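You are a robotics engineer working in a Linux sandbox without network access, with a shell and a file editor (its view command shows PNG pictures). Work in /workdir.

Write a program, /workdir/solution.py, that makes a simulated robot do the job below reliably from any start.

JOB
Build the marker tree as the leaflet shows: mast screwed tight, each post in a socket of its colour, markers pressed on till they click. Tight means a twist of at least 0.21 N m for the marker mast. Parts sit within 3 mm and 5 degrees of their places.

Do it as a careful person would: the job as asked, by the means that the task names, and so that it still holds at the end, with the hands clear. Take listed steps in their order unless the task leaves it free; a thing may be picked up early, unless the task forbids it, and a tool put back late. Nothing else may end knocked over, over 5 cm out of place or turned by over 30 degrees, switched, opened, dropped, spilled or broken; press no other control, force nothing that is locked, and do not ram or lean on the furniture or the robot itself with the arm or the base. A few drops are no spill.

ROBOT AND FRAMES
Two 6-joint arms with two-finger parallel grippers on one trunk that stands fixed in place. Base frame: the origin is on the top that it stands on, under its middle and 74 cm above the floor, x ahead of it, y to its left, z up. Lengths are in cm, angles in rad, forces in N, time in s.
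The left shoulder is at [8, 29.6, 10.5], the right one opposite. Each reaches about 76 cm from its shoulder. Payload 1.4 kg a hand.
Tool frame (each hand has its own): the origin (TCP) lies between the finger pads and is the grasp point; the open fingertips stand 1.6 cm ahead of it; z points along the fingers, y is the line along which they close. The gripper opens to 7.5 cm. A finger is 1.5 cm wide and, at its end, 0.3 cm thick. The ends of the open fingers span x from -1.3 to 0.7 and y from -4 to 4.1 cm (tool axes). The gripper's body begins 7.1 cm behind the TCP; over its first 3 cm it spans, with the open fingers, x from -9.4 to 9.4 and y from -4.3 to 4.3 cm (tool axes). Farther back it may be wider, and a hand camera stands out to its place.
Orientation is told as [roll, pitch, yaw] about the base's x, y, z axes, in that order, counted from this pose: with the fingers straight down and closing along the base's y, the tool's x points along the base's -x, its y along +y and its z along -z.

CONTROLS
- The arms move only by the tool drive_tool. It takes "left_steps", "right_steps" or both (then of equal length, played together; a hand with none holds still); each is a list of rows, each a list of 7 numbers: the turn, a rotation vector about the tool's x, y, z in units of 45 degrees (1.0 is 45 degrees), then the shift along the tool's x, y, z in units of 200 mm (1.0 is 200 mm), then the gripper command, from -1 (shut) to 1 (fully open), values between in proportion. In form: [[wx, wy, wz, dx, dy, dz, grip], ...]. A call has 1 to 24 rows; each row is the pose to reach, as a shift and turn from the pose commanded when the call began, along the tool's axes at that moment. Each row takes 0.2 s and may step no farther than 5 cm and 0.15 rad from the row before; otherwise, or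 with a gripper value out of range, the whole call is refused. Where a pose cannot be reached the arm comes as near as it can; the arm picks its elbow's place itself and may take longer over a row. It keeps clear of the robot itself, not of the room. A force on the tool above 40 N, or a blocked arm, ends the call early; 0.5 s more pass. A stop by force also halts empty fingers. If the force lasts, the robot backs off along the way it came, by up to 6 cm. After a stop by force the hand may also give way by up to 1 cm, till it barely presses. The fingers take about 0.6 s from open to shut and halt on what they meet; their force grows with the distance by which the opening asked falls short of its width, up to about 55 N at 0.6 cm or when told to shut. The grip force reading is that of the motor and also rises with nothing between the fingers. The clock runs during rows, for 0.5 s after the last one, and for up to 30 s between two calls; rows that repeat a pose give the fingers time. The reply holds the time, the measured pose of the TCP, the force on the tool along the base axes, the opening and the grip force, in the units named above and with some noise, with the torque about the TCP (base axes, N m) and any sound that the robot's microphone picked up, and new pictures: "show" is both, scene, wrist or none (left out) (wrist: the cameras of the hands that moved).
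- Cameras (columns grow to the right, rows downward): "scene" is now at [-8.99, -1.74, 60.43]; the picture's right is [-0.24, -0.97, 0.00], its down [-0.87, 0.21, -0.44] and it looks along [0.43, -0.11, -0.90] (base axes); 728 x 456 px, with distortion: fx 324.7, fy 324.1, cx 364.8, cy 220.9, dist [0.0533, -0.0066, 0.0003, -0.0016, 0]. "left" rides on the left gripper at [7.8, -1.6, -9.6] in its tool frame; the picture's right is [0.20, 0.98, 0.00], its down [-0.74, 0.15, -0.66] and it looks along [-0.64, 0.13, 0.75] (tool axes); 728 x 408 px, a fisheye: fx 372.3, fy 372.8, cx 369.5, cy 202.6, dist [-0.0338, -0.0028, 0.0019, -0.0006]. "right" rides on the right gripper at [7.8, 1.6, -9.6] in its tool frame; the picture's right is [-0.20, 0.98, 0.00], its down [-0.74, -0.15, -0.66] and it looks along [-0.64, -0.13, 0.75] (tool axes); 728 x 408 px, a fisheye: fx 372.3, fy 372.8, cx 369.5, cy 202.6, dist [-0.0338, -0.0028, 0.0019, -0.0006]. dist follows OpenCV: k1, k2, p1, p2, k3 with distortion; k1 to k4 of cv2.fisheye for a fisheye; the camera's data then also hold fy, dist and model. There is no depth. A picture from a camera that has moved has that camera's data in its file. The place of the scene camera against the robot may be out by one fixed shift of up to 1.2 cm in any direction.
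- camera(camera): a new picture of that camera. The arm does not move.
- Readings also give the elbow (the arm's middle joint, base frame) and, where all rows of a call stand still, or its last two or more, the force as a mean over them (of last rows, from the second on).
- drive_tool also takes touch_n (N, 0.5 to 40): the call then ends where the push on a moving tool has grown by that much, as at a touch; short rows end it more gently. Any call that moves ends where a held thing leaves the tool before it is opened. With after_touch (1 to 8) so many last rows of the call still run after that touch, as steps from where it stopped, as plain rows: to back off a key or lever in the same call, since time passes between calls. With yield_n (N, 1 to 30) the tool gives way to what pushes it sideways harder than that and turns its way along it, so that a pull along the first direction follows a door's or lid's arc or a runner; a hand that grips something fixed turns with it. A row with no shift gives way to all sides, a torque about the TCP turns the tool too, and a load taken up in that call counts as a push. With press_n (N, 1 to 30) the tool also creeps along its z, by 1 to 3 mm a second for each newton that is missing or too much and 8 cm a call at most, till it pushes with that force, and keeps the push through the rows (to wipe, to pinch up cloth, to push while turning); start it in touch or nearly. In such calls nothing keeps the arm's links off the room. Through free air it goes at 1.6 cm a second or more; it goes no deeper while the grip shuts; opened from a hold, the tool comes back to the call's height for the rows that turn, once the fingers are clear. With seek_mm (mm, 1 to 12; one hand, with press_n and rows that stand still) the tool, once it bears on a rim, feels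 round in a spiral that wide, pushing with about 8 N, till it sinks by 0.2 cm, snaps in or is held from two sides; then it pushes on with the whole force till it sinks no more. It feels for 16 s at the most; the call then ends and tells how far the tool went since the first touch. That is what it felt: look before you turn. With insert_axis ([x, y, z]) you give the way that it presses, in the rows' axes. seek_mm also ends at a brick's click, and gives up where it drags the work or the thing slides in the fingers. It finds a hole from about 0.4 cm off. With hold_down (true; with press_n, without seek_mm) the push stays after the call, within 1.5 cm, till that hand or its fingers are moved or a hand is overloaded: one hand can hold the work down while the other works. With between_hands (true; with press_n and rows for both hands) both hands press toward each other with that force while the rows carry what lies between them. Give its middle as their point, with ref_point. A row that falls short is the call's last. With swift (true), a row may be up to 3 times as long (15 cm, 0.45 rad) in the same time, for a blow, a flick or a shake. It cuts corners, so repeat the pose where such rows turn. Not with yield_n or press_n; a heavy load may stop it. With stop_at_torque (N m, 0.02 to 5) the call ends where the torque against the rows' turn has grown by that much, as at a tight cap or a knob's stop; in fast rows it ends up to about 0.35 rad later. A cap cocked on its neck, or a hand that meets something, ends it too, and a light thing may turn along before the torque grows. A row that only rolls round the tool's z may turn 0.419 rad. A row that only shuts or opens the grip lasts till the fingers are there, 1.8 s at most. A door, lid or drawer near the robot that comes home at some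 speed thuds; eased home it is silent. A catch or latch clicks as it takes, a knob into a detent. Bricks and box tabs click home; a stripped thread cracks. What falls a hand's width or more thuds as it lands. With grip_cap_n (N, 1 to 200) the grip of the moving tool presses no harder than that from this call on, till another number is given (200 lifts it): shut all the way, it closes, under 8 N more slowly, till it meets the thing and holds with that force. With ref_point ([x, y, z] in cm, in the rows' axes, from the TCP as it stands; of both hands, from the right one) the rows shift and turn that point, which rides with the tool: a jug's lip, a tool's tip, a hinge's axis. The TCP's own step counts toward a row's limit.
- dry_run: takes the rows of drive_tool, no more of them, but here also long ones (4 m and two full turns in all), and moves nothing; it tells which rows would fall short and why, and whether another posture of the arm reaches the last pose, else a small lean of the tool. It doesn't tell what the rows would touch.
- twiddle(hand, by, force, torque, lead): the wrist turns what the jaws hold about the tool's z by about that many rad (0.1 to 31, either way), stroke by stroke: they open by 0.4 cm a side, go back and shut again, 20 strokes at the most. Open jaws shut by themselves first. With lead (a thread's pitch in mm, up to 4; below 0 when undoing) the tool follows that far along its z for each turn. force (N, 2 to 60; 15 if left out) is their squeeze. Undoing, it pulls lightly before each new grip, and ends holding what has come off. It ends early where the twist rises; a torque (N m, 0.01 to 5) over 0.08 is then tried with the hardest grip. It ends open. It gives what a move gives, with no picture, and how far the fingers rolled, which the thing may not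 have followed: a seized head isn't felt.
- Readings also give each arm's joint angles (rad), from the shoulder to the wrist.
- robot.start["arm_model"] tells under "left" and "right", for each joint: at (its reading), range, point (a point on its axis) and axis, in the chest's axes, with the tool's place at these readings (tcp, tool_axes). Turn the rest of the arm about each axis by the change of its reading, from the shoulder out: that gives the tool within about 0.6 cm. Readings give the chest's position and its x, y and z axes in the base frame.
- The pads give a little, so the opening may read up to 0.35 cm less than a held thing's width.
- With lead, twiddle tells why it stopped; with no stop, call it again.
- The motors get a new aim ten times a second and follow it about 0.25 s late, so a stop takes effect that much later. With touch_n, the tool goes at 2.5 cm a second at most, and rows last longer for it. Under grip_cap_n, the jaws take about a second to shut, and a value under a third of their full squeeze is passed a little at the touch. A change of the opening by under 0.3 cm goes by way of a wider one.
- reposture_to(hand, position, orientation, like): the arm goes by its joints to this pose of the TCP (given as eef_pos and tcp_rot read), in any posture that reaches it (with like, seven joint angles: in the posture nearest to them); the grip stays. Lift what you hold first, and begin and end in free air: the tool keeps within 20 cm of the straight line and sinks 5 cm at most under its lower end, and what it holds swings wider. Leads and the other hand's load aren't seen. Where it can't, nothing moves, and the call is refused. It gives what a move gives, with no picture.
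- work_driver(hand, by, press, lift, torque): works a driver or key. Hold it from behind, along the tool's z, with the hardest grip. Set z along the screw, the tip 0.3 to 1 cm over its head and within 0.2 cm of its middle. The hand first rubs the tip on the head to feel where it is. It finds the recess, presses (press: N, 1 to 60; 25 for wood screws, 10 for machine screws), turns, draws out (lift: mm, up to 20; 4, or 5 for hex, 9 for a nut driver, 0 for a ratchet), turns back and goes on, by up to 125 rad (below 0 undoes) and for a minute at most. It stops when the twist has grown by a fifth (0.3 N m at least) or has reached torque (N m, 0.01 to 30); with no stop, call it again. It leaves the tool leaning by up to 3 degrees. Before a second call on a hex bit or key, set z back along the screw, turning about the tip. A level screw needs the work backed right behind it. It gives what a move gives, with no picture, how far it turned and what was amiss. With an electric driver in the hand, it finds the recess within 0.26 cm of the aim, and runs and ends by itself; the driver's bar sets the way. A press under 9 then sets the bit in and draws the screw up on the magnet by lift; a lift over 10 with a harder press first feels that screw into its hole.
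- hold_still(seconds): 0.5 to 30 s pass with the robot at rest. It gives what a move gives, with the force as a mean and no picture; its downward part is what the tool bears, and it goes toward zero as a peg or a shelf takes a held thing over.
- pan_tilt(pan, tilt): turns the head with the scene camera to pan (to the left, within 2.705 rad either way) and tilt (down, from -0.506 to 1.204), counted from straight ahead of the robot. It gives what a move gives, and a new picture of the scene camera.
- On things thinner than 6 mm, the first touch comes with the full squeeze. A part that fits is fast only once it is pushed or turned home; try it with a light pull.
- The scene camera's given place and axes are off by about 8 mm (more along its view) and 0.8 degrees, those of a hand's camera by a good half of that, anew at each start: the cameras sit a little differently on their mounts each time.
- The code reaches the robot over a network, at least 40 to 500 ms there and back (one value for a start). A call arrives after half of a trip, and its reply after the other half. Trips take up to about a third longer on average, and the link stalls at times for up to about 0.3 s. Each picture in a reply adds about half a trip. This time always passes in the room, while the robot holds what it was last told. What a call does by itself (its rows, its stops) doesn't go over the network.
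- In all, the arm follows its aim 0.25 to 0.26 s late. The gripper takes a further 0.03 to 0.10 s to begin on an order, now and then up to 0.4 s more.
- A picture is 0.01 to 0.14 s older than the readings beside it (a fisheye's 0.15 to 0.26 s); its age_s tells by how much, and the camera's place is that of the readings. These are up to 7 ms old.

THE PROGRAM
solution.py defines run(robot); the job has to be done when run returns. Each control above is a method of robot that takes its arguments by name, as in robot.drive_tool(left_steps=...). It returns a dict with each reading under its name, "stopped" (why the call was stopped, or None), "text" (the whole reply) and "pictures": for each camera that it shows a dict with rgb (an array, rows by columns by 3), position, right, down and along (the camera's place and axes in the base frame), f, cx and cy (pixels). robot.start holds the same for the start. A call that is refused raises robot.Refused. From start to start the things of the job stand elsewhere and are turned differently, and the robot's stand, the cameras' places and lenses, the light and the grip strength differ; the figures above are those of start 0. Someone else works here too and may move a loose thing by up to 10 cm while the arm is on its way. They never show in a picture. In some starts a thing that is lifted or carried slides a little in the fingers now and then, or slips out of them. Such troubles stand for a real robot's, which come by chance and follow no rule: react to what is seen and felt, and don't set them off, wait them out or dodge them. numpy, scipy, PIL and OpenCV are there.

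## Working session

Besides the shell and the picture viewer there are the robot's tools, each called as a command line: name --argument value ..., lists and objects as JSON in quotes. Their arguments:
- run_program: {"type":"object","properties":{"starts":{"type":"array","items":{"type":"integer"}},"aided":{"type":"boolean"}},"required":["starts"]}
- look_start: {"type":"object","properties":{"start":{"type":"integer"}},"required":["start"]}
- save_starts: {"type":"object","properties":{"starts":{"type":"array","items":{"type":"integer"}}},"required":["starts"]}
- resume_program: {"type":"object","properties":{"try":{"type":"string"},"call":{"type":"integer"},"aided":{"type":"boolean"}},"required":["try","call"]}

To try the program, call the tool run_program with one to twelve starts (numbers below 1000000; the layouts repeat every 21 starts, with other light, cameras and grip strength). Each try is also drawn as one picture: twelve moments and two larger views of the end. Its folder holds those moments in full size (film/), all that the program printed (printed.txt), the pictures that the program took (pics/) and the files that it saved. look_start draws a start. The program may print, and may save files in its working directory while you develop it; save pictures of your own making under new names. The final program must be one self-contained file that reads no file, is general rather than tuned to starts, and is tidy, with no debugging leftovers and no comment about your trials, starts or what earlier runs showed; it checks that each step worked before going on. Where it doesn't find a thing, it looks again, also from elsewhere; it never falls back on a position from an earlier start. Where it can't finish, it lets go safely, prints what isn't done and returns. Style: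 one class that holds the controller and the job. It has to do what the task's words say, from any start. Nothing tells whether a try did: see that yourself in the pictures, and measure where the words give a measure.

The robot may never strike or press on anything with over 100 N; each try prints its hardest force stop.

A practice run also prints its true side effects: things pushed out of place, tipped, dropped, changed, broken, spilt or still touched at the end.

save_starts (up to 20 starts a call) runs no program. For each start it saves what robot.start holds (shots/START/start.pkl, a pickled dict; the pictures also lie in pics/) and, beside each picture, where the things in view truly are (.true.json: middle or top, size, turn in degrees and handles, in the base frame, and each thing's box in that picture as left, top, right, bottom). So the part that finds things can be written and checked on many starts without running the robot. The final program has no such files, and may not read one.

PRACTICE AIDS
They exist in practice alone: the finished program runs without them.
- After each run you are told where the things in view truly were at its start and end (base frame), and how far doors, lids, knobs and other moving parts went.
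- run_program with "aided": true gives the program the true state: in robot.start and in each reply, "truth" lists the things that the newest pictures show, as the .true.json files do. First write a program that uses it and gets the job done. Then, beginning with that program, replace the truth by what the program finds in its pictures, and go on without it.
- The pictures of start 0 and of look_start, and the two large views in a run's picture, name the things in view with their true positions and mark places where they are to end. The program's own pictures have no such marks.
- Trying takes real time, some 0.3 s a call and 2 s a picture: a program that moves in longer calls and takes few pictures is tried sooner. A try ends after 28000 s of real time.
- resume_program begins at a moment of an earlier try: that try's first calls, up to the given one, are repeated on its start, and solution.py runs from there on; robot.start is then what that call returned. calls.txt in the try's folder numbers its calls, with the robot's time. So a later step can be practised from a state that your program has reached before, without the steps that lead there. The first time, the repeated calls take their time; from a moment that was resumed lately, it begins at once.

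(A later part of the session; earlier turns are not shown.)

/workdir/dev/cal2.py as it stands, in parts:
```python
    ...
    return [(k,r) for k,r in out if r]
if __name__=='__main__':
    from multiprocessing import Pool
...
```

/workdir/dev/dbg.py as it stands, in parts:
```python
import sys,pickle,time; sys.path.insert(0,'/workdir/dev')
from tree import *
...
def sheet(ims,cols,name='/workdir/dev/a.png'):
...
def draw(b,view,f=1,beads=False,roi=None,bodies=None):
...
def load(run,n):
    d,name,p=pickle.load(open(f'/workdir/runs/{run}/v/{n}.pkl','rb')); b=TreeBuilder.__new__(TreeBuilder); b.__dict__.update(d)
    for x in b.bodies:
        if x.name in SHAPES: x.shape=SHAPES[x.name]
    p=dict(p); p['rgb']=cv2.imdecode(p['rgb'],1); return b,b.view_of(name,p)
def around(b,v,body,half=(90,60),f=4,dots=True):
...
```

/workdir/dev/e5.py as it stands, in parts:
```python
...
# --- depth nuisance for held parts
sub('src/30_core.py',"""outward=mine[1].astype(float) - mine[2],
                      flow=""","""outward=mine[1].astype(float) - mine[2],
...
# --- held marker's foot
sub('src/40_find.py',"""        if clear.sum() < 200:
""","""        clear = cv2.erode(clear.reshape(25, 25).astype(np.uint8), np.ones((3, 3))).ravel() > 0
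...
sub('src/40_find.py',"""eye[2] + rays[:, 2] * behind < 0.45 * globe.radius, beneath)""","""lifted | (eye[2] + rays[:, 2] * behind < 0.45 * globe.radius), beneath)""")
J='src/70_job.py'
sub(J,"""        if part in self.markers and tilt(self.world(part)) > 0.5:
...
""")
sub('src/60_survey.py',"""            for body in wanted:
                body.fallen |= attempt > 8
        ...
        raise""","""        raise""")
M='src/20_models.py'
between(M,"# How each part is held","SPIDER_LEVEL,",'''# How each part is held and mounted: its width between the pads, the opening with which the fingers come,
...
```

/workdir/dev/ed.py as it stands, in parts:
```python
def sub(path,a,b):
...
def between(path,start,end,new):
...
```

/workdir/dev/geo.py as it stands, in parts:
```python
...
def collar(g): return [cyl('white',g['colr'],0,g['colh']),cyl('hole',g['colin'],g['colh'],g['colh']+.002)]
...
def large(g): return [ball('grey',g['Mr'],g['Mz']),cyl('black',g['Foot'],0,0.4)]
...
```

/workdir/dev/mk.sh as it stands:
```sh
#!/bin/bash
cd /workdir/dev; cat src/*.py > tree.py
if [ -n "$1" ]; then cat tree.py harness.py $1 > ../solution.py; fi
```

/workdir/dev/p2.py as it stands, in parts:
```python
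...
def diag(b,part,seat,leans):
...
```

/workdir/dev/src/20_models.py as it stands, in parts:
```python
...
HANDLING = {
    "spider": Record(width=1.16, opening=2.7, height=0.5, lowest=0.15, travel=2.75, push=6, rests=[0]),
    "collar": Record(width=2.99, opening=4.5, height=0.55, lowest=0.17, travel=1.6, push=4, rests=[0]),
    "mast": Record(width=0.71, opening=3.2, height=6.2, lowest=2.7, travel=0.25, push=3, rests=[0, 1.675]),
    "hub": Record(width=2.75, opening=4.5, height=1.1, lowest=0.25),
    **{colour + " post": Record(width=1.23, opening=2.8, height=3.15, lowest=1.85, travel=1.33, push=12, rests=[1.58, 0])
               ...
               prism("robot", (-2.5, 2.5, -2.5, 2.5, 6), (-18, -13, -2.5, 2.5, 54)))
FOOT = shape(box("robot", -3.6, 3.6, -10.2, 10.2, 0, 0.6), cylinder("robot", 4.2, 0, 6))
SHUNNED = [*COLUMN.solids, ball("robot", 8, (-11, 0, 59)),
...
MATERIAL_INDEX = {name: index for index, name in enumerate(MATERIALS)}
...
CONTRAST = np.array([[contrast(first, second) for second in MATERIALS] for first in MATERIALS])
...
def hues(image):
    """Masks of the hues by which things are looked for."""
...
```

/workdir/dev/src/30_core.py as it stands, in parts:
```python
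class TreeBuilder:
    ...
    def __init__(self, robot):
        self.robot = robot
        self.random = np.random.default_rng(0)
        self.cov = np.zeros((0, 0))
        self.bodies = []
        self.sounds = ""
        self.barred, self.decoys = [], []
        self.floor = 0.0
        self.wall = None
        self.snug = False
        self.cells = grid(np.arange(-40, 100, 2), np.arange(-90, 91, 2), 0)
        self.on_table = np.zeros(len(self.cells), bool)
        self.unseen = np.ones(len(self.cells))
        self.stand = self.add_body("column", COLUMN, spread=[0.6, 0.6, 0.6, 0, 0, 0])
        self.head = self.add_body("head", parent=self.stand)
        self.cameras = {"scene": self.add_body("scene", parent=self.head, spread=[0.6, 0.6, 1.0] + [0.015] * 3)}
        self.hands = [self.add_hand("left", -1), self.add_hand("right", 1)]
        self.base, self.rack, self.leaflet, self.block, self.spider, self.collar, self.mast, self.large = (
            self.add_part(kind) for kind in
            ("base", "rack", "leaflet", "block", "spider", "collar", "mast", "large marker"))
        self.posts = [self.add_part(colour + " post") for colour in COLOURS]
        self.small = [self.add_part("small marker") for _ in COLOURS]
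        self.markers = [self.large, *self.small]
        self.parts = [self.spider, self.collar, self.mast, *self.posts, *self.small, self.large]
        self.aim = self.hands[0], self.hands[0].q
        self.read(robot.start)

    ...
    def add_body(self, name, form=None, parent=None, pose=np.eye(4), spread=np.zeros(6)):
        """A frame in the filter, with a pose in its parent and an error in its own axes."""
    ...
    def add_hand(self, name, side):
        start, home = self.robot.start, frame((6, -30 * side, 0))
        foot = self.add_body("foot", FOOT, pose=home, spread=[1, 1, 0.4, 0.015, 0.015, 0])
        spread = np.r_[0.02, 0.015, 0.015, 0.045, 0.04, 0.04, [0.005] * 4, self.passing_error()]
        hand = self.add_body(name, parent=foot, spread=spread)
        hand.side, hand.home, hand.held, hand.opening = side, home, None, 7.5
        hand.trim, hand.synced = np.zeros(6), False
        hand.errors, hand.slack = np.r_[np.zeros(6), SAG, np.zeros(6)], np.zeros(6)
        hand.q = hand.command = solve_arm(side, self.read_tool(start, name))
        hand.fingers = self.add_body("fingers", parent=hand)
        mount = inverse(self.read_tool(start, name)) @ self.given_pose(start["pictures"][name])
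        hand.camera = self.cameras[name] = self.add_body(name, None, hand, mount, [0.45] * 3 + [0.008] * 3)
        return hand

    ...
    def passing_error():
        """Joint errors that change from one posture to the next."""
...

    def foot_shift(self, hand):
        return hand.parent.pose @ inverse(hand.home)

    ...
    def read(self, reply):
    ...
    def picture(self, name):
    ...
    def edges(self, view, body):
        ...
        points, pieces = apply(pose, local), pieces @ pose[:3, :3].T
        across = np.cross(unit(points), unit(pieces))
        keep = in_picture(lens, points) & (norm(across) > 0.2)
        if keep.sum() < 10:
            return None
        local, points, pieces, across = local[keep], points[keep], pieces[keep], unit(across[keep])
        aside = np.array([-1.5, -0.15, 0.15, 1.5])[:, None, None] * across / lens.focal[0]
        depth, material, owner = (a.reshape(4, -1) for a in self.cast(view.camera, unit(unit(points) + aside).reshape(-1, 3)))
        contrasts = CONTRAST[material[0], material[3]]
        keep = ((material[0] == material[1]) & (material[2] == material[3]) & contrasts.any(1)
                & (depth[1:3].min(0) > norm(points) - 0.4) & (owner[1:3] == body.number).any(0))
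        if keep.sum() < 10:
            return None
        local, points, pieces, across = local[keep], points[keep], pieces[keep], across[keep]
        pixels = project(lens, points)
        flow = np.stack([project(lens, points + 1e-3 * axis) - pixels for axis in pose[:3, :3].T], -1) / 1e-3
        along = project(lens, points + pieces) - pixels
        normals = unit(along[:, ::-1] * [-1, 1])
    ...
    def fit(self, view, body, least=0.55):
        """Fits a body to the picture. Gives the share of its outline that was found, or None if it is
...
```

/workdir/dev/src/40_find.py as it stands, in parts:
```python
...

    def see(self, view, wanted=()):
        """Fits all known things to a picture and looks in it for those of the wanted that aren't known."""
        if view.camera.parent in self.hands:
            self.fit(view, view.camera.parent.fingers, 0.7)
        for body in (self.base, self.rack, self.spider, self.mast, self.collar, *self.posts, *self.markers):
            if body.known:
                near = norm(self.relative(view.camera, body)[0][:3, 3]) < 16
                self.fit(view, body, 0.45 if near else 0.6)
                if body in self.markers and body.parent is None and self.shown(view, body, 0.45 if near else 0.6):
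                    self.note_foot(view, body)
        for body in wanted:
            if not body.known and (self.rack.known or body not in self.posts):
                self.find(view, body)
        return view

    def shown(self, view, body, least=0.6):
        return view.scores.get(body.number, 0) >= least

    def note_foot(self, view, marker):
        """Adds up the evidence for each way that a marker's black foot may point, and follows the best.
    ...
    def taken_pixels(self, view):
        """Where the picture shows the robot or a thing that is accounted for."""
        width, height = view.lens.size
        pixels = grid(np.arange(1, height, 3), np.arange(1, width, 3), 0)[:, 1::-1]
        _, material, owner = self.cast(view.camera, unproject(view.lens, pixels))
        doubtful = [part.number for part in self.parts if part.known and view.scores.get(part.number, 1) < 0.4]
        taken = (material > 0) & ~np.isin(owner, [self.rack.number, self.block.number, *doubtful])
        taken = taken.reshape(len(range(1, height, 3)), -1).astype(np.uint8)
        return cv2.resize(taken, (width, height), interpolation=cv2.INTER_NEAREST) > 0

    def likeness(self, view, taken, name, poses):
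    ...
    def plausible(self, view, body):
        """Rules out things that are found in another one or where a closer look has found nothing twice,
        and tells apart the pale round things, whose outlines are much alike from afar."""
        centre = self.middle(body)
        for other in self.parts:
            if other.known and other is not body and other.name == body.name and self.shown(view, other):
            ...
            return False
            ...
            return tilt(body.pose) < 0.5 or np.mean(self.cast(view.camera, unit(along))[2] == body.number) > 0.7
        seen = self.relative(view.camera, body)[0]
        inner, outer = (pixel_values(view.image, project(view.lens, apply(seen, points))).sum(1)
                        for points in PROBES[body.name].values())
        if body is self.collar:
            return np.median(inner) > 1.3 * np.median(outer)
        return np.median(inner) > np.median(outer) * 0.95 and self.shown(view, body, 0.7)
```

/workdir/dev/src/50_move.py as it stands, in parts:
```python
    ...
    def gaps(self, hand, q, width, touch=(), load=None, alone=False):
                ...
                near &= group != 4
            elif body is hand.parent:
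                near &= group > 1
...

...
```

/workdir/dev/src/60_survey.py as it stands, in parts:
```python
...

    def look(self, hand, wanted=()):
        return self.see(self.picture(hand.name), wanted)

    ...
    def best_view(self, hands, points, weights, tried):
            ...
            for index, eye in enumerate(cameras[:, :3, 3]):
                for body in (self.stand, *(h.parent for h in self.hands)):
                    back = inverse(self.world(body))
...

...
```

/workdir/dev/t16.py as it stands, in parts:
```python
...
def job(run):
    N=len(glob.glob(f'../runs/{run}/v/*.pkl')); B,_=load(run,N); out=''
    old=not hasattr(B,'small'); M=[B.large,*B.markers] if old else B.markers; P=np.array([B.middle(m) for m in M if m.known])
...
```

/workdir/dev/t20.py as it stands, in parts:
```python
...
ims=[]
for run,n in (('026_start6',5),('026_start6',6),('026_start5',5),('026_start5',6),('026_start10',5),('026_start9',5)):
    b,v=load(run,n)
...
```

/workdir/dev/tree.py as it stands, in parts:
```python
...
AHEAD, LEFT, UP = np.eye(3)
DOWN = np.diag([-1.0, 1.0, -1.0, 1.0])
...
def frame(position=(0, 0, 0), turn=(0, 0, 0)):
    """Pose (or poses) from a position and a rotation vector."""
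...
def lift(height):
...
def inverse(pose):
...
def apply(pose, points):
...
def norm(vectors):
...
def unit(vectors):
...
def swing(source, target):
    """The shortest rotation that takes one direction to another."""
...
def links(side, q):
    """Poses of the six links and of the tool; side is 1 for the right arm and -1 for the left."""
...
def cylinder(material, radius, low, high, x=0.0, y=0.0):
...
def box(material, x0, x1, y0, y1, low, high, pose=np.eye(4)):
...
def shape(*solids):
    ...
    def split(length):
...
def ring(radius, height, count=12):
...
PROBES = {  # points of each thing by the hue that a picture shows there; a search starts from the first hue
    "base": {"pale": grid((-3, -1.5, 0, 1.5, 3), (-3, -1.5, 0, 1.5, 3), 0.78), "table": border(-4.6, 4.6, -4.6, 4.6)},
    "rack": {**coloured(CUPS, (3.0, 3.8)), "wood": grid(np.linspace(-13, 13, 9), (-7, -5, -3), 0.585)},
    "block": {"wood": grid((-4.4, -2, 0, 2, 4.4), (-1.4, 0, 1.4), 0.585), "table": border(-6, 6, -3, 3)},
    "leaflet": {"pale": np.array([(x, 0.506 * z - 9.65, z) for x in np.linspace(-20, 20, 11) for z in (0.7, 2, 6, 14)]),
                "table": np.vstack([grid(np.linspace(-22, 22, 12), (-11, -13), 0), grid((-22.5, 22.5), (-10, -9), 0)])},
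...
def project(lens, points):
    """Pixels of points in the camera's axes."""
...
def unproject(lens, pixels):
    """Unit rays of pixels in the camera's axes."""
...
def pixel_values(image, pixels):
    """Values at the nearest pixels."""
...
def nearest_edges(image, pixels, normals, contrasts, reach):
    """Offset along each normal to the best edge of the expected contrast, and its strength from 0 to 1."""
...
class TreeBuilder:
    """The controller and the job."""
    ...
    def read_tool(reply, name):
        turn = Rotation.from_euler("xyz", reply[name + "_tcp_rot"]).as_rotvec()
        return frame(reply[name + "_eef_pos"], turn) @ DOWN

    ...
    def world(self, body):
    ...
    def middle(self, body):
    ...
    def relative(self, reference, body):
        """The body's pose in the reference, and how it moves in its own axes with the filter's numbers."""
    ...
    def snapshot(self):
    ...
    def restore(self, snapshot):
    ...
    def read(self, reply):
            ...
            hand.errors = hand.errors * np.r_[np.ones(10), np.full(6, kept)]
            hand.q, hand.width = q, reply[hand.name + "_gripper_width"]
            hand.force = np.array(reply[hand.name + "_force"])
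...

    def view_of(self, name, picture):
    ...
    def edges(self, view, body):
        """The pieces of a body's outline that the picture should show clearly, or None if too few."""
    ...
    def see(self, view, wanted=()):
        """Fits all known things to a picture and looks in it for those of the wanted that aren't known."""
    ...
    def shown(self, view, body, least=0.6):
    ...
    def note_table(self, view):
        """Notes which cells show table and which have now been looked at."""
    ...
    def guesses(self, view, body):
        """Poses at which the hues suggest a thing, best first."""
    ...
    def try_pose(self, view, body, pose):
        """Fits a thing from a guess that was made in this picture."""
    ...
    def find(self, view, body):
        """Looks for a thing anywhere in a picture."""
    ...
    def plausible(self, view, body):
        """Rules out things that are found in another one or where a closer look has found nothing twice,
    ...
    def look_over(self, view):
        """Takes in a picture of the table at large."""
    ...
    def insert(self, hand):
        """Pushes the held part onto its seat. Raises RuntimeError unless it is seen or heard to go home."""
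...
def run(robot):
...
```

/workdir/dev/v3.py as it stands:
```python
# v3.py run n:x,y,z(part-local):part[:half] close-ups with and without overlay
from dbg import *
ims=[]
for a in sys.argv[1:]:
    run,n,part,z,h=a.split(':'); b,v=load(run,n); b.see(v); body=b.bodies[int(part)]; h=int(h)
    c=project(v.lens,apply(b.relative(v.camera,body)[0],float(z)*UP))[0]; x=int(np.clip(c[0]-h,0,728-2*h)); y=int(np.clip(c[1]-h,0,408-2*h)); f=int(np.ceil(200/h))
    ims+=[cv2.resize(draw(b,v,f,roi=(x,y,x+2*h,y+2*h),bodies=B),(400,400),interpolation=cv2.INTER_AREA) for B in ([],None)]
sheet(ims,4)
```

```bash
cd /workdir/dev; cat > t21.py <<'E'
# bore statistics
from dbg import *
import glob,json
from multiprocessing import Pool
def ratio(b,v,body):
    seen=b.relative(v.camera,body)[0]
    if body is b.collar: c=np.array([[0,0,.87]]); R=ring(0.95,.87)
    else:
        g=body.shape.solids[0]; eye=inverse(seen)[:3,3]; S=frame(g.centre)@swing(UP,unit(eye-g.centre)); c=apply(S,np.zeros((1,3))); R=apply(S,ring(.62*g.radius,0))
    val=lambda P: cv2.remap(v.image,project(v.lens,apply(seen,P)).astype(np.float32)[None],None,cv2.INTER_LINEAR)[0].sum(1)
    inner=np.vstack([c+ring(.2,0,6)]) 
    return np.mean(val(inner))/np.median(val(R))
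def job(run):
    s=int(run.split('start')[1]); T=[]
    for cam in ('scene','left','right'):
        T+=json.load(open(f'/workdir/shots/{s}/pics/000_{cam}.true.json'))['things']
    T=[t for t in T if t['name'] in('clamp collar','large marker')]; out=[]
    for n in range(5,17):
        b,v=load(run,n); b.see(v)
        for p in (b.collar,b.large):
            if not p.known or p.parent is not None or not b.shown(v,p,.4): continue
            c=b.middle(p); t=[t for t in T if norm((c-t['centre'])[:2])<4]
            if not t: continue
            row=f"{run[4:]} {n} {v.camera.name[0]} d{norm(b.relative(v.camera,p)[0][:3,3]):.0f} true {t[0]['name'][:5]}"
            for m in (b.collar,b.large):
                snap=b.snapshot(); b.collar.known=b.large.known=False
                eye=b.world(v.camera)[:3,3]; ray=c-eye; z=m.shape.centre[2]; pl=eye+ray*(z-eye[2])/ray[2]
                sc=b.try_pose(v,m,frame(pl*[1,1,0])); row+=f" | {m.name[:5]} {sc:.2f} r {ratio(b,v,m):.2f}"; b.restore(snap)
            out.append(row)
    return out
runs=[r.split('/')[-1] for r in sorted(glob.glob('../runs/026_*'))]
rows=[x for r in Pool(2).imap(job,runs) for x in r]
for k in ('clamp','large'):
    R=[r for r in rows if 'true '+k in r]; print(k,len(R))
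    key=lambda r: float(r.split('|')[1].split()[-1])*(1 if k=='large' else -1)
    for r in sorted(R,key=key)[:8]: print(r)
    key=lambda r: float(r.split('|')[2].split()[-1])*(1 if k=='large' else -1)
    print()
    for r in sorted(R,key=key)[:8]: print(r)
E
OMP_NUM_THREADS=1 python t21.py; OMP_NUM_THREADS=1 python - <<'E'
import sys; sys.path.insert(0,'/workdir/dev')
from dbg import *
b,v=load('026_start5',35); b.see(v); b.collar.fallen=True; b.find(v,b.collar); print(b.collar.known,b.world(b.collar)[:3,3])
b2,v2=load('026_start5',4)
sheet([cv2.resize(draw(b,v,2),(728*1,456*1),interpolation=cv2.INTER_AREA),cv2.resize(around(b,v,b.collar,(40,25),9,False),(728,456))],2)
E
```

```text
clamp 79
start7 13 r d80 true clamp | colla 0.87 r 1.01 | large 0.33 r 1.26
start4 12 r d47 true clamp | colla 0.00 r 0.99 | large 0.00 r 0.93
start9 13 r d75 true clamp | colla 1.00 r 0.96 | large 0.00 r 1.11
start3 13 r d74 true clamp | colla 0.97 r 0.93 | large 0.22 r 1.26
start7 11 r d66 true clamp | colla 0.99 r 0.90 | large 0.40 r 1.13
start0 16 r d50 true clamp | colla 1.00 r 0.86 | large 0.00 r 1.42
start10 13 r d69 true clamp | colla 0.99 r 0.82 | large 0.40 r 1.23
start20 8 l d51 true clamp | colla 0.90 r 0.82 | large 0.00 r 0.70

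start0 15 r d52 true clamp | colla 1.00 r 0.72 | large 0.39 r 1.75
start1 16 r d33 true clamp | colla 1.00 r 0.54 | large 0.17 r 1.65
start9 16 r d31 true clamp | colla 1.00 r 0.67 | large 0.25 r 1.51
start1 13 r d59 true clamp | colla 1.00 r 0.46 | large 0.00 r 1.43
start0 16 r d50 true clamp | colla 1.00 r 0.86 | large 0.00 r 1.42
start10 11 r d75 true clamp | colla 1.00 r 0.69 | large 0.00 r 1.35
start3 16 l d27 true clamp | colla 0.90 r 0.49 | large 0.12 r 1.35
start3 13 r d74 true clamp | colla 0.97 r 0.93 | large 0.22 r 1.26
large 56
start1 11 r d64 true large | colla 0.00 r 0.98 | large 0.00 r 0.99
start10 13 r d65 true large | colla 0.36 r 1.05 | large 1.00 r 1.02
start0 16 r d35 true large | colla 0.19 r 1.06 | large 0.90 r 1.10
start16 9 l d33 true large | colla 0.48 r 1.08 | large 1.00 r 1.06
start5 6 s d80 true large | colla 0.53 r 1.09 | large 1.00 r 1.09
start6 10 l d30 true large | colla 0.44 r 1.09 | large 1.00 r 1.07
start0 8 l d32 true large | colla 0.52 r 1.10 | large 1.00 r 1.07
start20 10 l d46 true large | colla 0.16 r 1.10 | large 0.93 r 1.10

start1 11 r d64 true large | colla 0.00 r 0.98 | large 0.00 r 0.99
start10 13 r d65 true large | colla 0.36 r 1.05 | large 1.00 r 1.02
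start16 9 l d33 true large | colla 0.48 r 1.08 | large 1.00 r 1.06
start0 8 l d32 true large | colla 0.52 r 1.10 | large 1.00 r 1.07
start0 9 l d38 true large | colla 0.28 r 1.11 | large 0.79 r 1.07
start16 8 l d36 true large | colla 0.40 r 1.12 | large 0.82 r 1.07
start6 10 l d30 true large | colla 0.44 r 1.09 | large 1.00 r 1.07
start6 11 r d43 true large | colla 0.32 r 1.15 | large 0.72 r 1.07
False [ 40.927 -10.759  -0.   ]/workdir/dev/t21.py:12: RuntimeWarning: invalid value encountered in scalar divide
  return np.mean(val(inner))/np.median(val(R))
/workdir/dev/t21.py:12: RuntimeWarning: invalid value encountered in scalar divide
  return np.mean(val(inner))/np.median(val(R))
```

```bash
cd /workdir/dev; rm -f a.png; cat > t22.py <<'E'
from dbg import *
b,v=load('026_start5',4)
for body in (b.rack,b.base,b.spider,b.leaflet,b.block,b.mast):
    if body is b.rack: b.see(v); b.note_table(v)
    b.find(v,body)
snap=b.snapshot(); ims=[]
for body in (b.collar,b.large):
  for pose in b.guesses(v,body):
    s=b.try_pose(v,body,pose); seen=b.relative(v.camera,body)[0]
    inner, outer = (pixel_values(v.image, project(v.lens, apply(seen, points))).sum(1) for points in PROBES[body.name].values())
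    print(body.name,pose[:3,3],s,b.plausible(v,body),np.median(inner),np.median(outer))
    if s>.6: ims.append(around(b,v,body,(16,16),10,False))
    b.restore(snap)
b,v=load('026_start5',35); b.see(v); c=project(v.lens,apply(inverse(b.world(v.camera)),np.array([[48.54,-34.63,.5]])))[0].astype(int); print(c)
ims.append(cv2.resize(v.image[c[1]-32:c[1]+32,c[0]-32:c[0]+32].clip(0,255).astype(np.uint8),(320,320),interpolation=cv2.INTER_CUBIC))
sheet(ims,5)
E
OMP_NUM_THREADS=1 python t22.py
```

```text
collar [24.985 19.576  0.   ] 0.7594223095814057 True 622.79565 345.85974
collar [ 42.302 -10.772   0.   ] 0.562856841651086 True 444.58395 339.9565
collar [ 28.355 -10.206   0.   ] 0 False 327.69183 352.39316
collar [ 32.842 -42.402   0.   ] 0.1290757990893495 False 261.70404 275.18298
collar [ 74.987 -79.034   0.   ] 0.09621792404866614 False 259.42676 255.15521
collar [  7.349 -45.211   0.   ] 0.1361806311005889 False 322.05402 303.43652
collar [  7.771 -49.693   0.   ] 0.011554252239860343 False 333.45834 324.1848
collar [ 72.109 -78.826   0.   ] 0.15924121063046134 False 260.41394 258.61584
large marker [ 41.226 -10.594  -0.   ] 1.0 True 463.39316 347.55756
large marker [23.976 19.34  -0.   ] 1.0 True 617.8642 352.1012
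large marker [  7.118 -48.676  -0.   ] 0.6654391500772199 False 322.7845 324.58807
large marker [  6.797 -44.469   0.   ] 0 False 334.90384 307.8237
large marker [27.945 -9.684  0.   ] 0.18770997818085408 False 322.5864 360.3721
large marker [ 72.845 -77.276   0.   ] 0 False 260.6255 255.54305
large marker [ 32.262 -41.854   0.   ] 0.08261399249349442 False 264.63126 269.03738
large marker [2.29  4.981 0.   ] 0 False 302.21246 285.31702
[540 118]
```

View /workdir/dev/a.png

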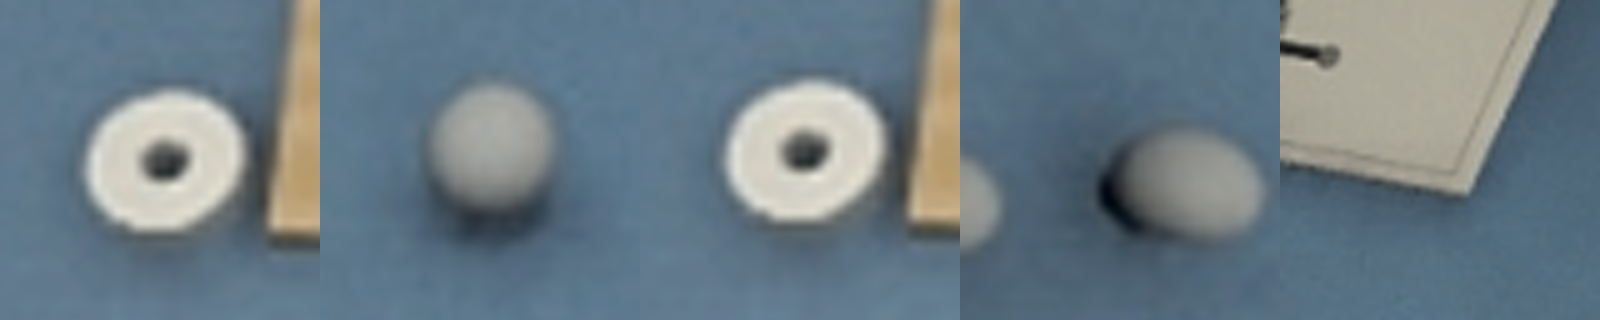

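```bash
cd /workdir/dev; for s in 0 1 3 4 6 7 8 10 16 20; do echo "== $s"; grep -v "^survey\|^The marker" ../runs/026_start$s/printed.txt | cut -c1-150 | head -14; done; cat st.py
```

```text
== 0
[38] pick: the small marker can't be made out in the fingers
[47] grasp: the spider isn't where it was
end 1218s calls 508 pics 132 hitches 2
== 1
[37] pick: the small marker can't be made out in the fingers
[56] travel: the left arm stopped short: stopped in row 10 (left hand): the held thing left the tool; the commanded pose is now the measured one
end 1462s calls 543 pics 137 hitches 2
== 3
[324] grasp: the small marker isn't where it was
[386] grasp: the small marker isn't where it was
[402] insert: the small marker can't be made out in the fingers
[404] insert: the small marker can't be made out in the fingers
end 1431s calls 522 pics 129 hitches 4
== 4
end 1314s calls 531 pics 134 hitches 0
== 6
[402] grasp: the small marker isn't between the fingers
[427] grasp: the small marker isn't where it was
end 1320s calls 535 pics 131 hitches 2
== 7
[56] pick: the small marker can't be made out in the fingers
end 1307s calls 536 pics 138 hitches 1
== 8
[54] grasp: the spider isn't where it was
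end 1401s calls 558 pics 141 hitches 1
== 10
[391] grasp: the small marker isn't where it was
[397] grasp: the small marker isn't where it was
[426] grasp: the left arm stopped short: out of reach
[433] grasp: the small marker isn't where it was
end 1440s calls 536 pics 140 hitches 4
== 16
[141] screw: the right arm stopped short: out of reach
[301] insert: the right arm stopped short: out of reach
end 1277s calls 519 pics 134 hitches 2
== 20
[489] grasp: the left arm stopped short: out of reach
end 1292s calls 544 pics 138 hitches 1
# per-run: descents per part, rim events, MOVED events, thuds, tightening
import sys,re,glob
for d in sorted(sum((glob.glob(f'/workdir/runs/{a}_start*') for a in sys.argv[1:]),[]),key=lambda s:int(s.split('start')[-1])):
    part=None; n={}; ev=[]
    for l in open(d+'/trace.txt'):
        m=re.match(r'\[(\d+) (\d+)s\] ( *)(.*)',l)
        if not m: continue
        t=m[4]
        if t.startswith(('mount','clear_away')): part=t.split()[1]
        if t.startswith('tighten'): part='tight'
        if t.startswith('slide') and '0.006' in t: n[part]=n.get(part,0)+1
        if 'MOVED' in t: ev.append(f'MOVED:{part}@{m[1]}')
        if t.startswith('put_down'): ev.append(f'down:{part}')
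        if t.startswith('TEXT') and 'snap' not in t and 'torque grew' not in t: ev.append(f'{part}@{m[1]}:'+re.sub(r'drive_tool|None','',t[5:70]).strip())
        if part=='tight' and t.startswith('-> ') : ev.append(t.split()[1])
    print(d.split('/')[-1],{k:v for k,v in n.items() if v>1},' '.join(ev))
```

```bash
cd /workdir/dev; rm -f a.png; for s in 0 1 3 7; do grep -B3 "RAISE the small marker can't" ../runs/026_start$s/trace.txt | grep "pic " | cut -c1-150; done; grep -B3 "RAISE the small marker isn't" ../runs/026_start{3,6}/trace.txt | grep "pic \|found" | cut -c1-170
```

```text
[38 91s]     pic 17 right fing:90 base:77 rack:91 spid:97 coll:99 rp19:88 bp20:78 yp21:74 rp22:87 bp23:97 lm18:93 sm25:92 sm27:99 sm30:99
[37 103s]     pic 17 right fing:93 base:56 rack:74 spid:99 mast:77 coll:97 rp19:90 bp20:92 sm26:99 sm27:36
[402 1110s]     pic 99 right sm29:38 fing:92 spid:99 mast:68 bp20:90 yp21:89 rp22:82 bp23:73 lm18:99 sm27:99
[404 1113s]     pic 100 right sm29:41 fing:84 spid:99 mast:76 bp20:86 yp21:89 rp22:87 bp23:60 yp24:78 lm18:99 sm27:99
[56 152s]     pic 23 right sm25:39 fing:93 base:54 rack:75 spid:92 mast:78 coll:93 rp19:87 bp20:80 yp21:99 lm18:99 sm27:95 sm28:99
../runs/026_start3/trace.txt-[324 882s]       pic 81 left fing:94 base:45 rack:93 spid:98 mast:86 coll:99 rp19:85 bp20:89 yp21:86 yp24:85 sm26:91 sm29:0
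../runs/026_start3/trace.txt-[324 882s]       found sm28 [11.94  5.82  0.5 ] 1.00 tilt 0
../runs/026_start3/trace.txt-[386 1060s]       pic 95 left fing:96 base:30 rack:82 spid:98 mast:83 coll:91 rp19:87 bp20:94 yp21:84 yp24:92 sm26:99 sm28:79 sm29:0
../runs/026_start3/trace.txt-[386 1060s]       found sm29 [24.53 10.19 -0.  ] 0.93 tilt 0
../runs/026_start6/trace.txt-[402 1016s]       pic 99 left fing:90 rack:86 sm25:9 sm27:0 sm30:13
../runs/026_start6/trace.txt-[427 1069s]       pic 106 left fing:84 rack:86 sm28:0 sm30:92
../runs/026_start6/trace.txt-[427 1069s]       found sm28 [ 17.26 -25.89  -0.  ] 1.00 tilt 0
```

```bash
cd /workdir/dev; rm -f a.png; OMP_NUM_THREADS=1 python v3.py 026_start0:17:26:1:60 026_start1:17:27:1:60 026_start3:99:29:1:60 026_start7:23:25:1:60 026_start3:81:28:1:60 026_start6:99:25:1:60; grep -B6 "RAISE the small marker can't" ../runs/026_start0/trace.txt | cut -c1-200;  grep -A1 "^\[3[0-9] .*pick" ../runs/026_start0/trace.txt | head
```

```text
[33 83s]       slide {'shake': 0.008} miss [-0.09  0.    0.  ] F [-0.2  0.3 -1.3] w 3.41 
[34 83s]       pic 16 right fing:92 base:72 rack:86 spid:95 coll:99 rp19:88 bp20:84 yp21:75 rp22:71 bp23:85 lm18:93 sm25:92 sm26:84 sm27:89 sm30:99
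[35 87s]       slide {'shake': 0.008} miss [-0.02  0.02 -0.04] F [-0.4  0.3 -0.1] w 3.41 
[37 91s]     slide  miss [-0.15  0.06 -0.17] F [ 1.   1.7 -0.1] w 1.69 
[38 91s]     pic 17 right fing:90 base:77 rack:91 spid:97 coll:99 rp19:88 bp20:78 yp21:74 rp22:87 bp23:97 lm18:93 sm25:92 sm27:99 sm30:99
[38 91s]       held [ 0.01 -0.04  1.89] [-0.21  0.   -0.98]   E[0.5 0.4 0. ] t0/0 E[0.4 0.4 0. ] t0/0
[38 91s]     RAISE the small marker can't be made out in the fingers
```

View /workdir/dev/a.png

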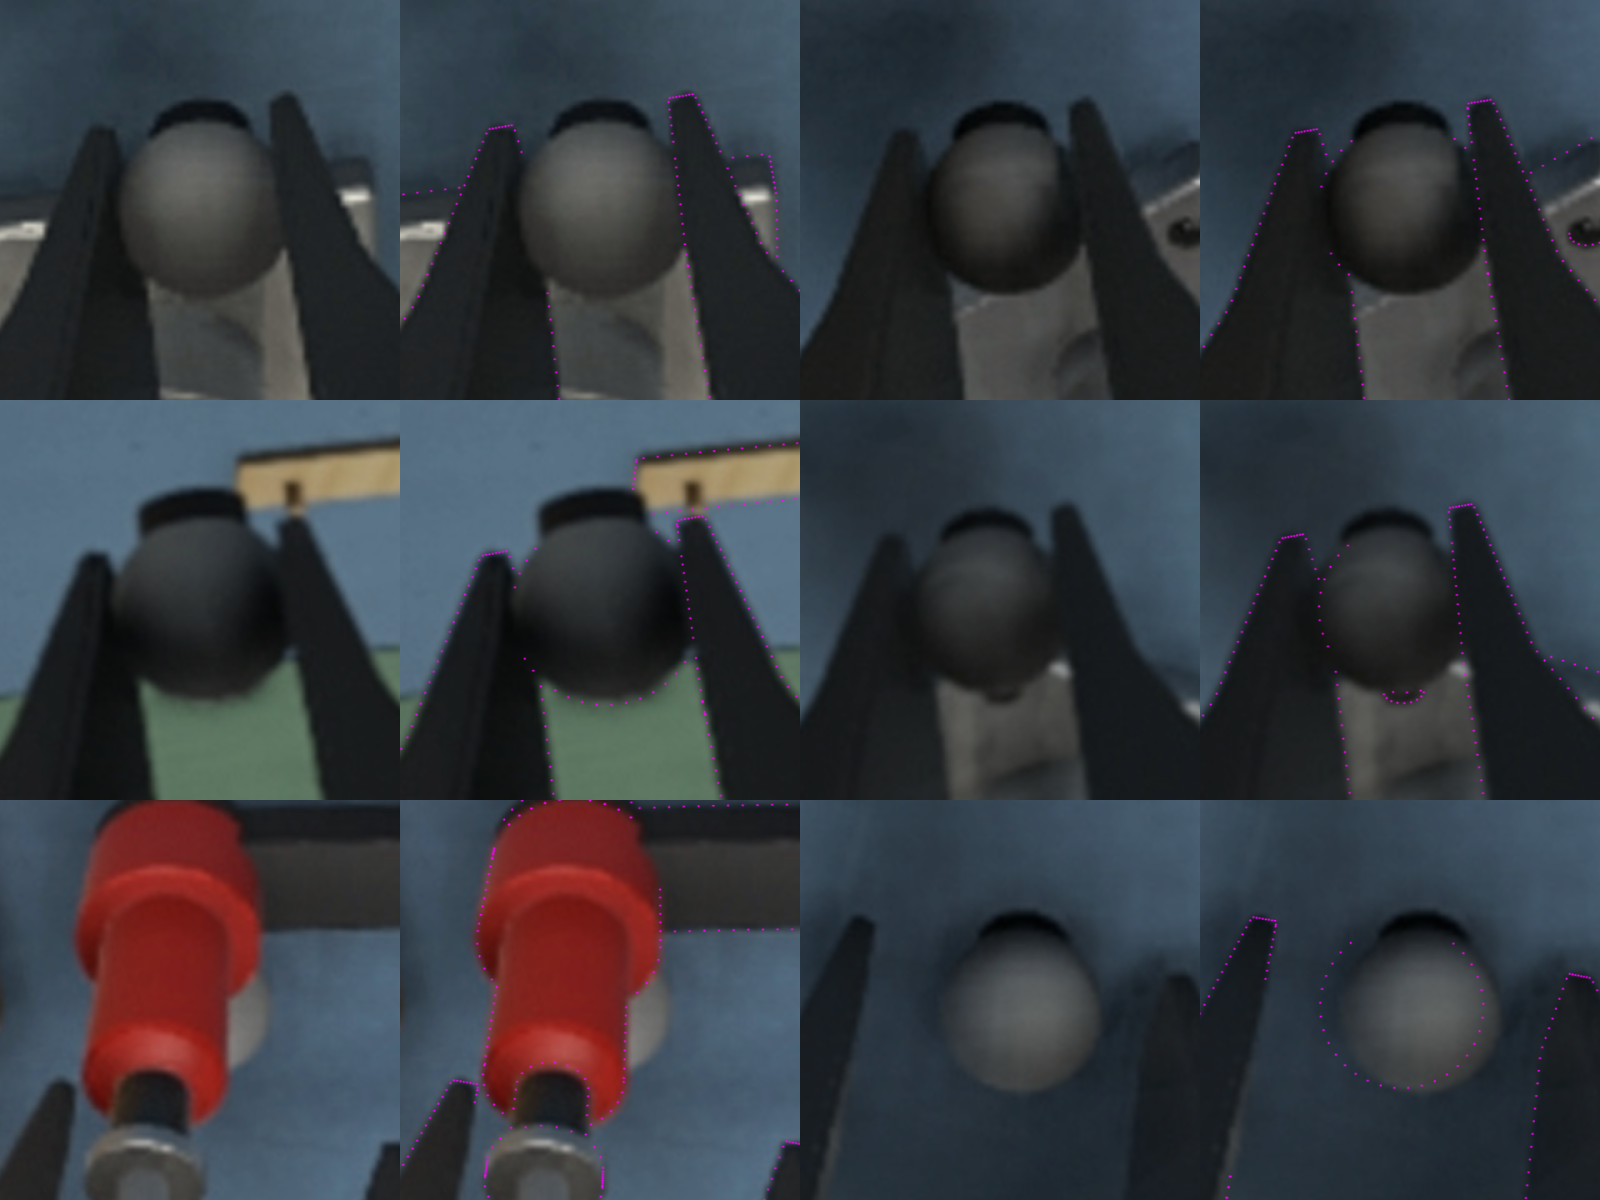

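```bash
cd /workdir/dev; cp -r src src_026; grep -n "wanted" src/*.py | head -30; grep -n "\.parent" src/*.py | grep -i "hand.parent\|h.parent"; cat > e1.py <<'E'
from ed import *
sub('src/20_models.py','''FOOT = shape(box("robot", -3.6, 3.6, -10.2, 10.2, 0, 0.6), cylinder("robot", 4.2, 0, 6))''',
'''FOOT = shape(box("black", -3.6, 3.6, -10.2, 10.2, 0, 0.1), cylinder("robot", 4.1, 0, 6))''')
sub('src/30_core.py','''        foot = self.add_body("foot", FOOT, pose=home, spread=[1, 1, 0.4, 0.015, 0.015, 0])
        spread = np.r_[0.02, 0.015, 0.015, 0.045, 0.04, 0.04, [0.005] * 4, self.passing_error()]
        hand = self.add_body(name, parent=foot, spread=spread)
''','''        origin = self.add_body("origin", pose=home, spread=[1, 1, 0.4, 0.015, 0.015, 0])
        spread = np.r_[0.02, 0.015, 0.015, 0.045, 0.04, 0.04, [0.005] * 4, self.passing_error()]
        hand = self.add_body(name, parent=origin, spread=spread)
        hand.foot = self.add_body("foot", FOOT, pose=home, spread=[0.15, 0.15, 0.1, 0.004, 0.004, 0.004])
''')
import re
for f in ('src/30_core.py','src/50_move.py','src/40_find.py','src/60_survey.py','src/70_job.py'):
    s=open(f).read().replace('foot_shift','arm_shift'); open(f,'w').write(s)
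sub('src/50_move.py','elif body is hand.parent:','elif body is hand.foot:')
sub('src/60_survey.py','*(h.parent for h in self.hands)','*self.feet')
sub('src/30_core.py','''        self.base, self.rack, self.leaflet,''','''        self.feet = [hand.foot for hand in self.hands]
        self.base, self.rack, self.leaflet,''')
sub('src/30_core.py','''        contrasts = CONTRAST[material[0], material[3]]
''','''        if body in self.markers and body.parent in self.hands:
            material[owner == body.number] = MATERIAL_INDEX["black"]  # in the hand's shade
        contrasts = CONTRAST[material[0], material[3]]
''')
between('src/40_find.py','    def see(self','    def shown(','''    def see(self, view):
        """Fits all known things to a picture; if none fits, once more with less trust in the arm."""
        hand = view.camera.parent
        if hand in self.hands:
            self.fit(view, hand.fingers, 0.7)
        self.fit_things(view)
        scores = [score for number, score in view.scores.items() if self.bodies[number].parent is not hand]
        if hand in self.hands and scores and max(scores) < 0.5:
            passing = slice(hand.slot.stop - 6, hand.slot.stop)
            self.cov[passing, passing] += np.diag((3 * self.passing_error()) ** 2)
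            self.fit_things(view)
        return view

    def fit_things(self, view):
        for body in (self.base, self.rack, *self.feet, self.spider, self.mast, self.collar, *self.posts, *self.markers):
            if body.known:
                least = 0.45 if norm(self.relative(view.camera, body)[0][:3, 3]) < 16 else 0.6
                self.fit(view, body, least)
                if body in self.markers and body.parent is None and self.shown(view, body, least):
                    self.note_foot(view, body)

''')
sub('src/40_find.py','''        taken = taken.reshape(len(range(1, height, 3)), -1).astype(np.uint8)
        return cv2.resize(taken, (width, height), interpolation=cv2.INTER_NEAREST) > 0
''','''        taken = taken.astype(np.uint8) + np.isin(owner, [foot.number for foot in self.feet])
        taken = cv2.resize(taken.reshape(len(range(1, height, 3)), -1), (width, height), interpolation=cv2.INTER_NEAREST)
        return (taken == 1) | (taken == 2) & view.hues["black"]
''')
between('src/40_find.py','''        seen = self.relative(view.camera, body)[0]
        inner, outer''','''        return np.median(inner) > np.median(outer) * 0.95''','''        seen = self.relative(view.camera, body)[0]
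        face = seen @ (lift(0.87) if body is self.collar else frame(body.shape.solids[0].centre))
        if body is not self.collar:
            face = frame(face[:3, 3]) @ swing(UP, unit(face[:3, 3]))
        centre, rim, around = (
            pixel_values(view.image, project(view.lens, points)).sum(1) for points in
            (apply(face, ring(0.15, 0)), apply(face, ring(0.32 * HANDLING[body.name].width, 0)),
             apply(seen, PROBES[body.name]["ground"])))
        bored = centre.mean() < 0.95 * np.median(rim)
        if body is self.collar:
            return bored and np.median(rim) > 1.3 * np.median(around)
''')
sub('src/40_find.py','''        return np.median(inner) > np.median(outer) * 0.95 and self.shown(view, body, 0.7)''','''        return not bored and np.median(rim) > 0.9 * np.median(around) and self.shown(view, body, 0.7)''')
sub('src/60_survey.py','''    def look(self, hand, wanted=()):
        return self.see(self.picture(hand.name), wanted)''','''    def look(self, hand):
        return self.see(self.picture(hand.name))''') if 'def look(' in open('src/60_survey.py').read() else None
E
cat ed.py; python e1.py; grep -n "def look(" -A2 src/*.py; tail -22 src/40_find.py
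```

```text
src/40_find.py:3:    def see(self, view, wanted=()):
src/40_find.py:4:        """Fits all known things to a picture and looks in it for those of the wanted that aren't known."""
src/40_find.py:13:        for body in wanted:
src/60_survey.py:3:    def look(self, hand, wanted=()):
src/60_survey.py:4:        return self.see(self.picture(hand.name), wanted)
src/60_survey.py:125:    def search(self, wanted):
src/60_survey.py:126:        """Looks till the wanted things are known: with the scene camera, and from wherever most is yet to be seen."""
src/60_survey.py:130:            if all(body.known for body in wanted):
src/60_survey.py:134:                for body in wanted:
src/60_survey.py:148:        raise RuntimeError("not found: " + ", ".join(body.name for body in wanted if not body.known))
src/30_core.py:80:        return hand.parent.pose @ inverse(hand.home)
src/50_move.py:46:            elif body is hand.parent:
src/60_survey.py:75:                for body in (self.stand, *(h.parent for h in self.hands)):
def sub(path,a,b):
    path='/workdir/dev/'+path; s=open(path).read(); assert s.count(a)==1,(path,s.count(a),a); open(path,'w').write(s.replace(a,b))
def between(path,start,end,new):
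    path='/workdir/dev/'+path; s=open(path).read(); i=s.index(start); j=s.index(end,i+1) if end else len(s); open(path,'w').write(s[:i]+new+s[j:])
src/60_survey.py:3:    def look(self, hand):
src/60_survey.py-4-        return self.see(self.picture(hand.name))
src/60_survey.py-5-
                if norm(self.middle(other) - centre) < 1.2:
                    return False
        if sum(norm(decoy - centre) < 2.5 for decoy in self.decoys) > 1:
            return False
        if body is self.block:
            return self.rack.known and norm(centre - self.middle(self.rack)) > 20
        if body not in (self.collar, *self.markers):
            along = apply(self.relative(view.camera, body)[0], body.shape.beads[:, :3])
            return tilt(body.pose) < 0.5 or np.mean(self.cast(view.camera, unit(along))[2] == body.number) > 0.7
        seen = self.relative(view.camera, body)[0]
        face = seen @ (lift(0.87) if body is self.collar else frame(body.shape.solids[0].centre))
        if body is not self.collar:
            face = frame(face[:3, 3]) @ swing(UP, unit(face[:3, 3]))
        centre, rim, around = (
            pixel_values(view.image, project(view.lens, points)).sum(1) for points in
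            (apply(face, ring(0.15, 0)), apply(face, ring(0.32 * HANDLING[body.name].width, 0)),
             apply(seen, PROBES[body.name]["ground"])))
        bored = centre.mean() < 0.95 * np.median(rim)
        if body is self.collar:
            return bored and np.median(rim) > 1.3 * np.median(around)
        return not bored and np.median(rim) > 0.9 * np.median(around) and self.shown(view, body, 0.7)
```

```bash
cd /workdir/dev; cat > e2.py <<'E'
from ed import *
between('src/40_find.py','''        seen = self.relative(view.camera, body)[0]
        face =''',None,'''        seen = self.relative(view.camera, body)[0]
        sight = apply(seen, body.shape.solids[0].centre)[0]
        face = seen @ lift(0.87) if body is self.collar else frame(sight) @ swing(UP, unit(sight))
        probes = [apply(seen, points) for points in PROBES[body.name].values()]
        probes += [apply(face, ring(radius, 0)) for radius in (0.15, 0.32 * HANDLING[body.name].width)]
        pale, ground, middle, rim = (np.median(pixel_values(view.image, project(view.lens, points)).sum(1)) for points in probes)
        if body is self.collar:
            return middle < 0.95 * rim and pale > 1.3 * ground
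        return middle > 0.95 * rim and pale > 0.95 * ground and self.shown(view, body, 0.7)
''')
E
python e2.py; ./mk.sh; cat > t23.py <<'E'
# replay the survey pictures of old runs through the new finder
from dbg import *
import glob,json
from multiprocessing import Pool
def truth(s):
    T={}
    for cam in ('scene','left','right'):
        for t in json.load(open(f'/workdir/shots/{s}/pics/000_{cam}.true.json'))['things']: T[t['name'],tuple(t['centre'])]=t
    return list(T.values())
def replay(run,upto=16,log=None):
    s=int(run.split('start')[1]); R=Record(start=pickle.load(open(f'/workdir/shots/{s}/start.pkl','rb'))); b=TreeBuilder(R)
    N=min(upto,len(glob.glob(f'../runs/{run}/v/*.pkl')))
    for n in range(1,N+1):
        d,name,p=pickle.load(open(f'/workdir/runs/{run}/v/{n}.pkl','rb')); p=dict(p); p['rgb']=cv2.imdecode(p['rgb'],1); rep={}
        if any(getattr(h,'held',None) is not None or h.width<7 for h in d['hands']): break
        for h in d['hands']:
            T=links(h.side,h.q)[-1]
            rep.update({h.name+'_eef_pos':T[:3,3],h.name+'_tcp_rot':Rotation.from_matrix((T@DOWN)[:3,:3]).as_euler('xyz'),h.name+'_gripper_width':h.width,h.name+'_force':np.zeros(3),h.name+'_torque':np.zeros(3)})
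        b.read(rep); v=b.view_of(name,p)
        if n<=3:
            if name!='scene': b.see(v)
        else: b.look_over(v)
        if log is not None: log.append((n,name[0],[v.scores.get(f.number) for f in b.feet]))
    return b,v,s
def job(run):
    log=[]; b,v,s=replay(run,log=log); T=truth(s); out=[]; E=[]
    for p in b.parts:
        if not p.known: out.append(p.name+'?'); continue
        C=[np.array(t['centre']) for t in T if t['name'].endswith(p.name)]
        if C:
            e=min((c-b.middle(p) for c in C),key=lambda e:norm(e[:2]))[:2]
            if norm(e)>1.2 and p not in b.posts+b.small: out.append(f'{p.name} {e}')
            elif norm(e)<1.2 and p is not b.spider: E.append(e)
    sc=' '.join(f'{c}{int(x*99)}' for n,c,X in log for x in X if x is not None)
    return f'{run} err {np.mean(E,0)} sd {np.std(E,0)} {out} feet {[(f.pose[:3,3]-h.home[:3,3]).round(2).tolist() for f,h in zip(b.feet,b.hands)]} {sc}'
if __name__=='__main__':
    np.set_printoptions(precision=2)
    runs=[r.split('/')[-1] for a in sys.argv[1:] for r in sorted(glob.glob(f'../runs/{a}*'))]
    for r in Pool(2).imap(job,runs): print(r,flush=True)
E
OMP_NUM_THREADS=1 python t23.py 026_
```

```text
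026_start0 err [-0.16  0.05] sd [0.11 0.05] [] feet [[-0.07, 0.2, -0.03], [0.0, -0.24, -0.01]] s87 s85 s84 s82 s85 s79 l85 l94 l94 r95 r99
026_start1 err [-0.05  0.02] sd [0.01 0.05] [] feet [[-0.07, 0.23, 0.01], [0.0, -0.25, -0.09]] s90 s83 s86 s85 s86 s84 l88 l94 r90 r89 r86
026_start10 err [ 0.01 -0.05] sd [0.03 0.06] [] feet [[-0.06, 0.14, -0.05], [0.04, -0.17, -0.17]] s93 s79 s83 s83 s88 s84 l89 l75 l89 r93 r84 r99 r80 r89
026_start16 err [-0.03  0.16] sd [0.05 0.09] [] feet [[-0.05, 0.23, -0.07], [-0.04, -0.25, -0.05]] s79 s81 s80 s99 s88 s84 l72 l92 l70 l92 l81 r99 r71 r76 r81
026_start20 err [-0.06  0.04] sd [0.05 0.07] [] feet [[0.05, 0.2, -0.05], [-0.06, -0.18, -0.09]] s68 s87 s73 s82 s82 s81 l82 r72 r81 r87 r86 r89
026_start3 err [-0.07 -0.02] sd [0.05 0.11] [] feet [[0.01, 0.19, -0.11], [0.04, -0.17, 0.03]] s75 s81 s78 s86 s86 s81 l88 l86 l0 r71 r92 r84 r84
026_start4 err [-0.04  0.02] sd [0.03 0.11] [] feet [[-0.05, 0.3, -0.07], [-0.0, -0.26, -0.12]] s89 s80 s87 s83 s85 s86 l95 l82 l86 r88 r90 r89 r93
026_start5 err [-0.09  0.17] sd [0.04 0.08] [] feet [[-0.01, 0.2, -0.08], [0.0, -0.21, 0.01]] s84 s81 s83 s84 s87 s80 l84 l86 l76 l87 l87 l88 r98 r86 r88
026_start6 err [0.01 0.01] sd [0.04 0.04] [] feet [[-0.02, 0.15, 0.01], [-0.05, -0.21, -0.07]] s92 s81 s81 s83 s85 s81 l99 l90 l77 r91 r83 r75 r95
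026_start7 err [-0.11 -0.02] sd [0.06 0.11] ['small marker?'] feet [[-0.02, 0.27, -0.03], [0.04, -0.23, -0.08]] s97 s89 s92 s86 s91 s87 l98 l87 l72 l72 r82 r88 s92 s96
026_start8 err [-0.08  0.02] sd [0.03 0.1 ] [] feet [[0.02, 0.21, -0.02], [0.03, -0.22, -0.16]] s96 s80 s82 s85 s87 s78 l92 r88 r72 r74 r89 s89 s83
026_start9 err [-0.18  0.03] sd [0.12 0.09] [] feet [[-0.08, 0.28, -0.07], [0.07, -0.31, -0.09]] s93 s92 s94 s91 s91 s93 l99 l80 l93 l72 l80 r89 r96 r75
```

```bash
cd /workdir/dev; cat > t24.py <<'E'
# plate residuals by side, from well-calibrated hand views
from t23 import *
import t23, tree
def job(run):
    rows=[]
    old=TreeBuilder.look_over
    def lo(b,v):
        old(b,v)
        if v.camera.name=='scene' : return
        for f,h in zip(b.feet,b.hands):
            if not b.shown(v,f,.7): continue
            keep=f.pose; f.pose=h.home; e=b.edges(v,f)
            if e is not None:
                off,st=nearest_edges(v.even,e.pixels,e.normals,e.contrasts,6); P=e.pixels+off[:,None]*e.normals
                C=b.world(v.camera); r=unproject(v.lens,P)@C[:3,:3].T; X=C[:3,3]-r*(C[2,3]-.05)/r[:,2:]-h.home[:3,3]; X[:,1]*=-h.side
                rows.append(X[st>.5,:2])
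            f.pose=keep
    TreeBuilder.look_over=lo; replay(run); TreeBuilder.look_over=old
    return np.vstack(rows)
runs=[r.split('/')[-1] for r in sorted(glob.glob('../runs/026_*'))]
X=np.vstack(Pool(2).map(job,runs))
for name,m,k in (('front',(X[:,0]>3)&(abs(X[:,1])<9),0),('back',(X[:,0]<-3)&(abs(X[:,1])<9),0),('inner',(X[:,1]<-9.5)&(abs(X[:,0])<2.5),1),('outer',(X[:,1]>9.5)&(abs(X[:,0])<2.5),1)):
    print(name,m.sum(),np.percentile(X[m,k],[20,50,80]) if m.any() else '')
E
OMP_NUM_THREADS=1 python t24.py
```

```text
front 1207 [3.501 3.561 3.609]
back 539 [-3.535 -3.486 -3.422]
inner 603 [-10.102  -9.974  -9.913]
outer 77 [10.109 10.19  10.32 ]
```

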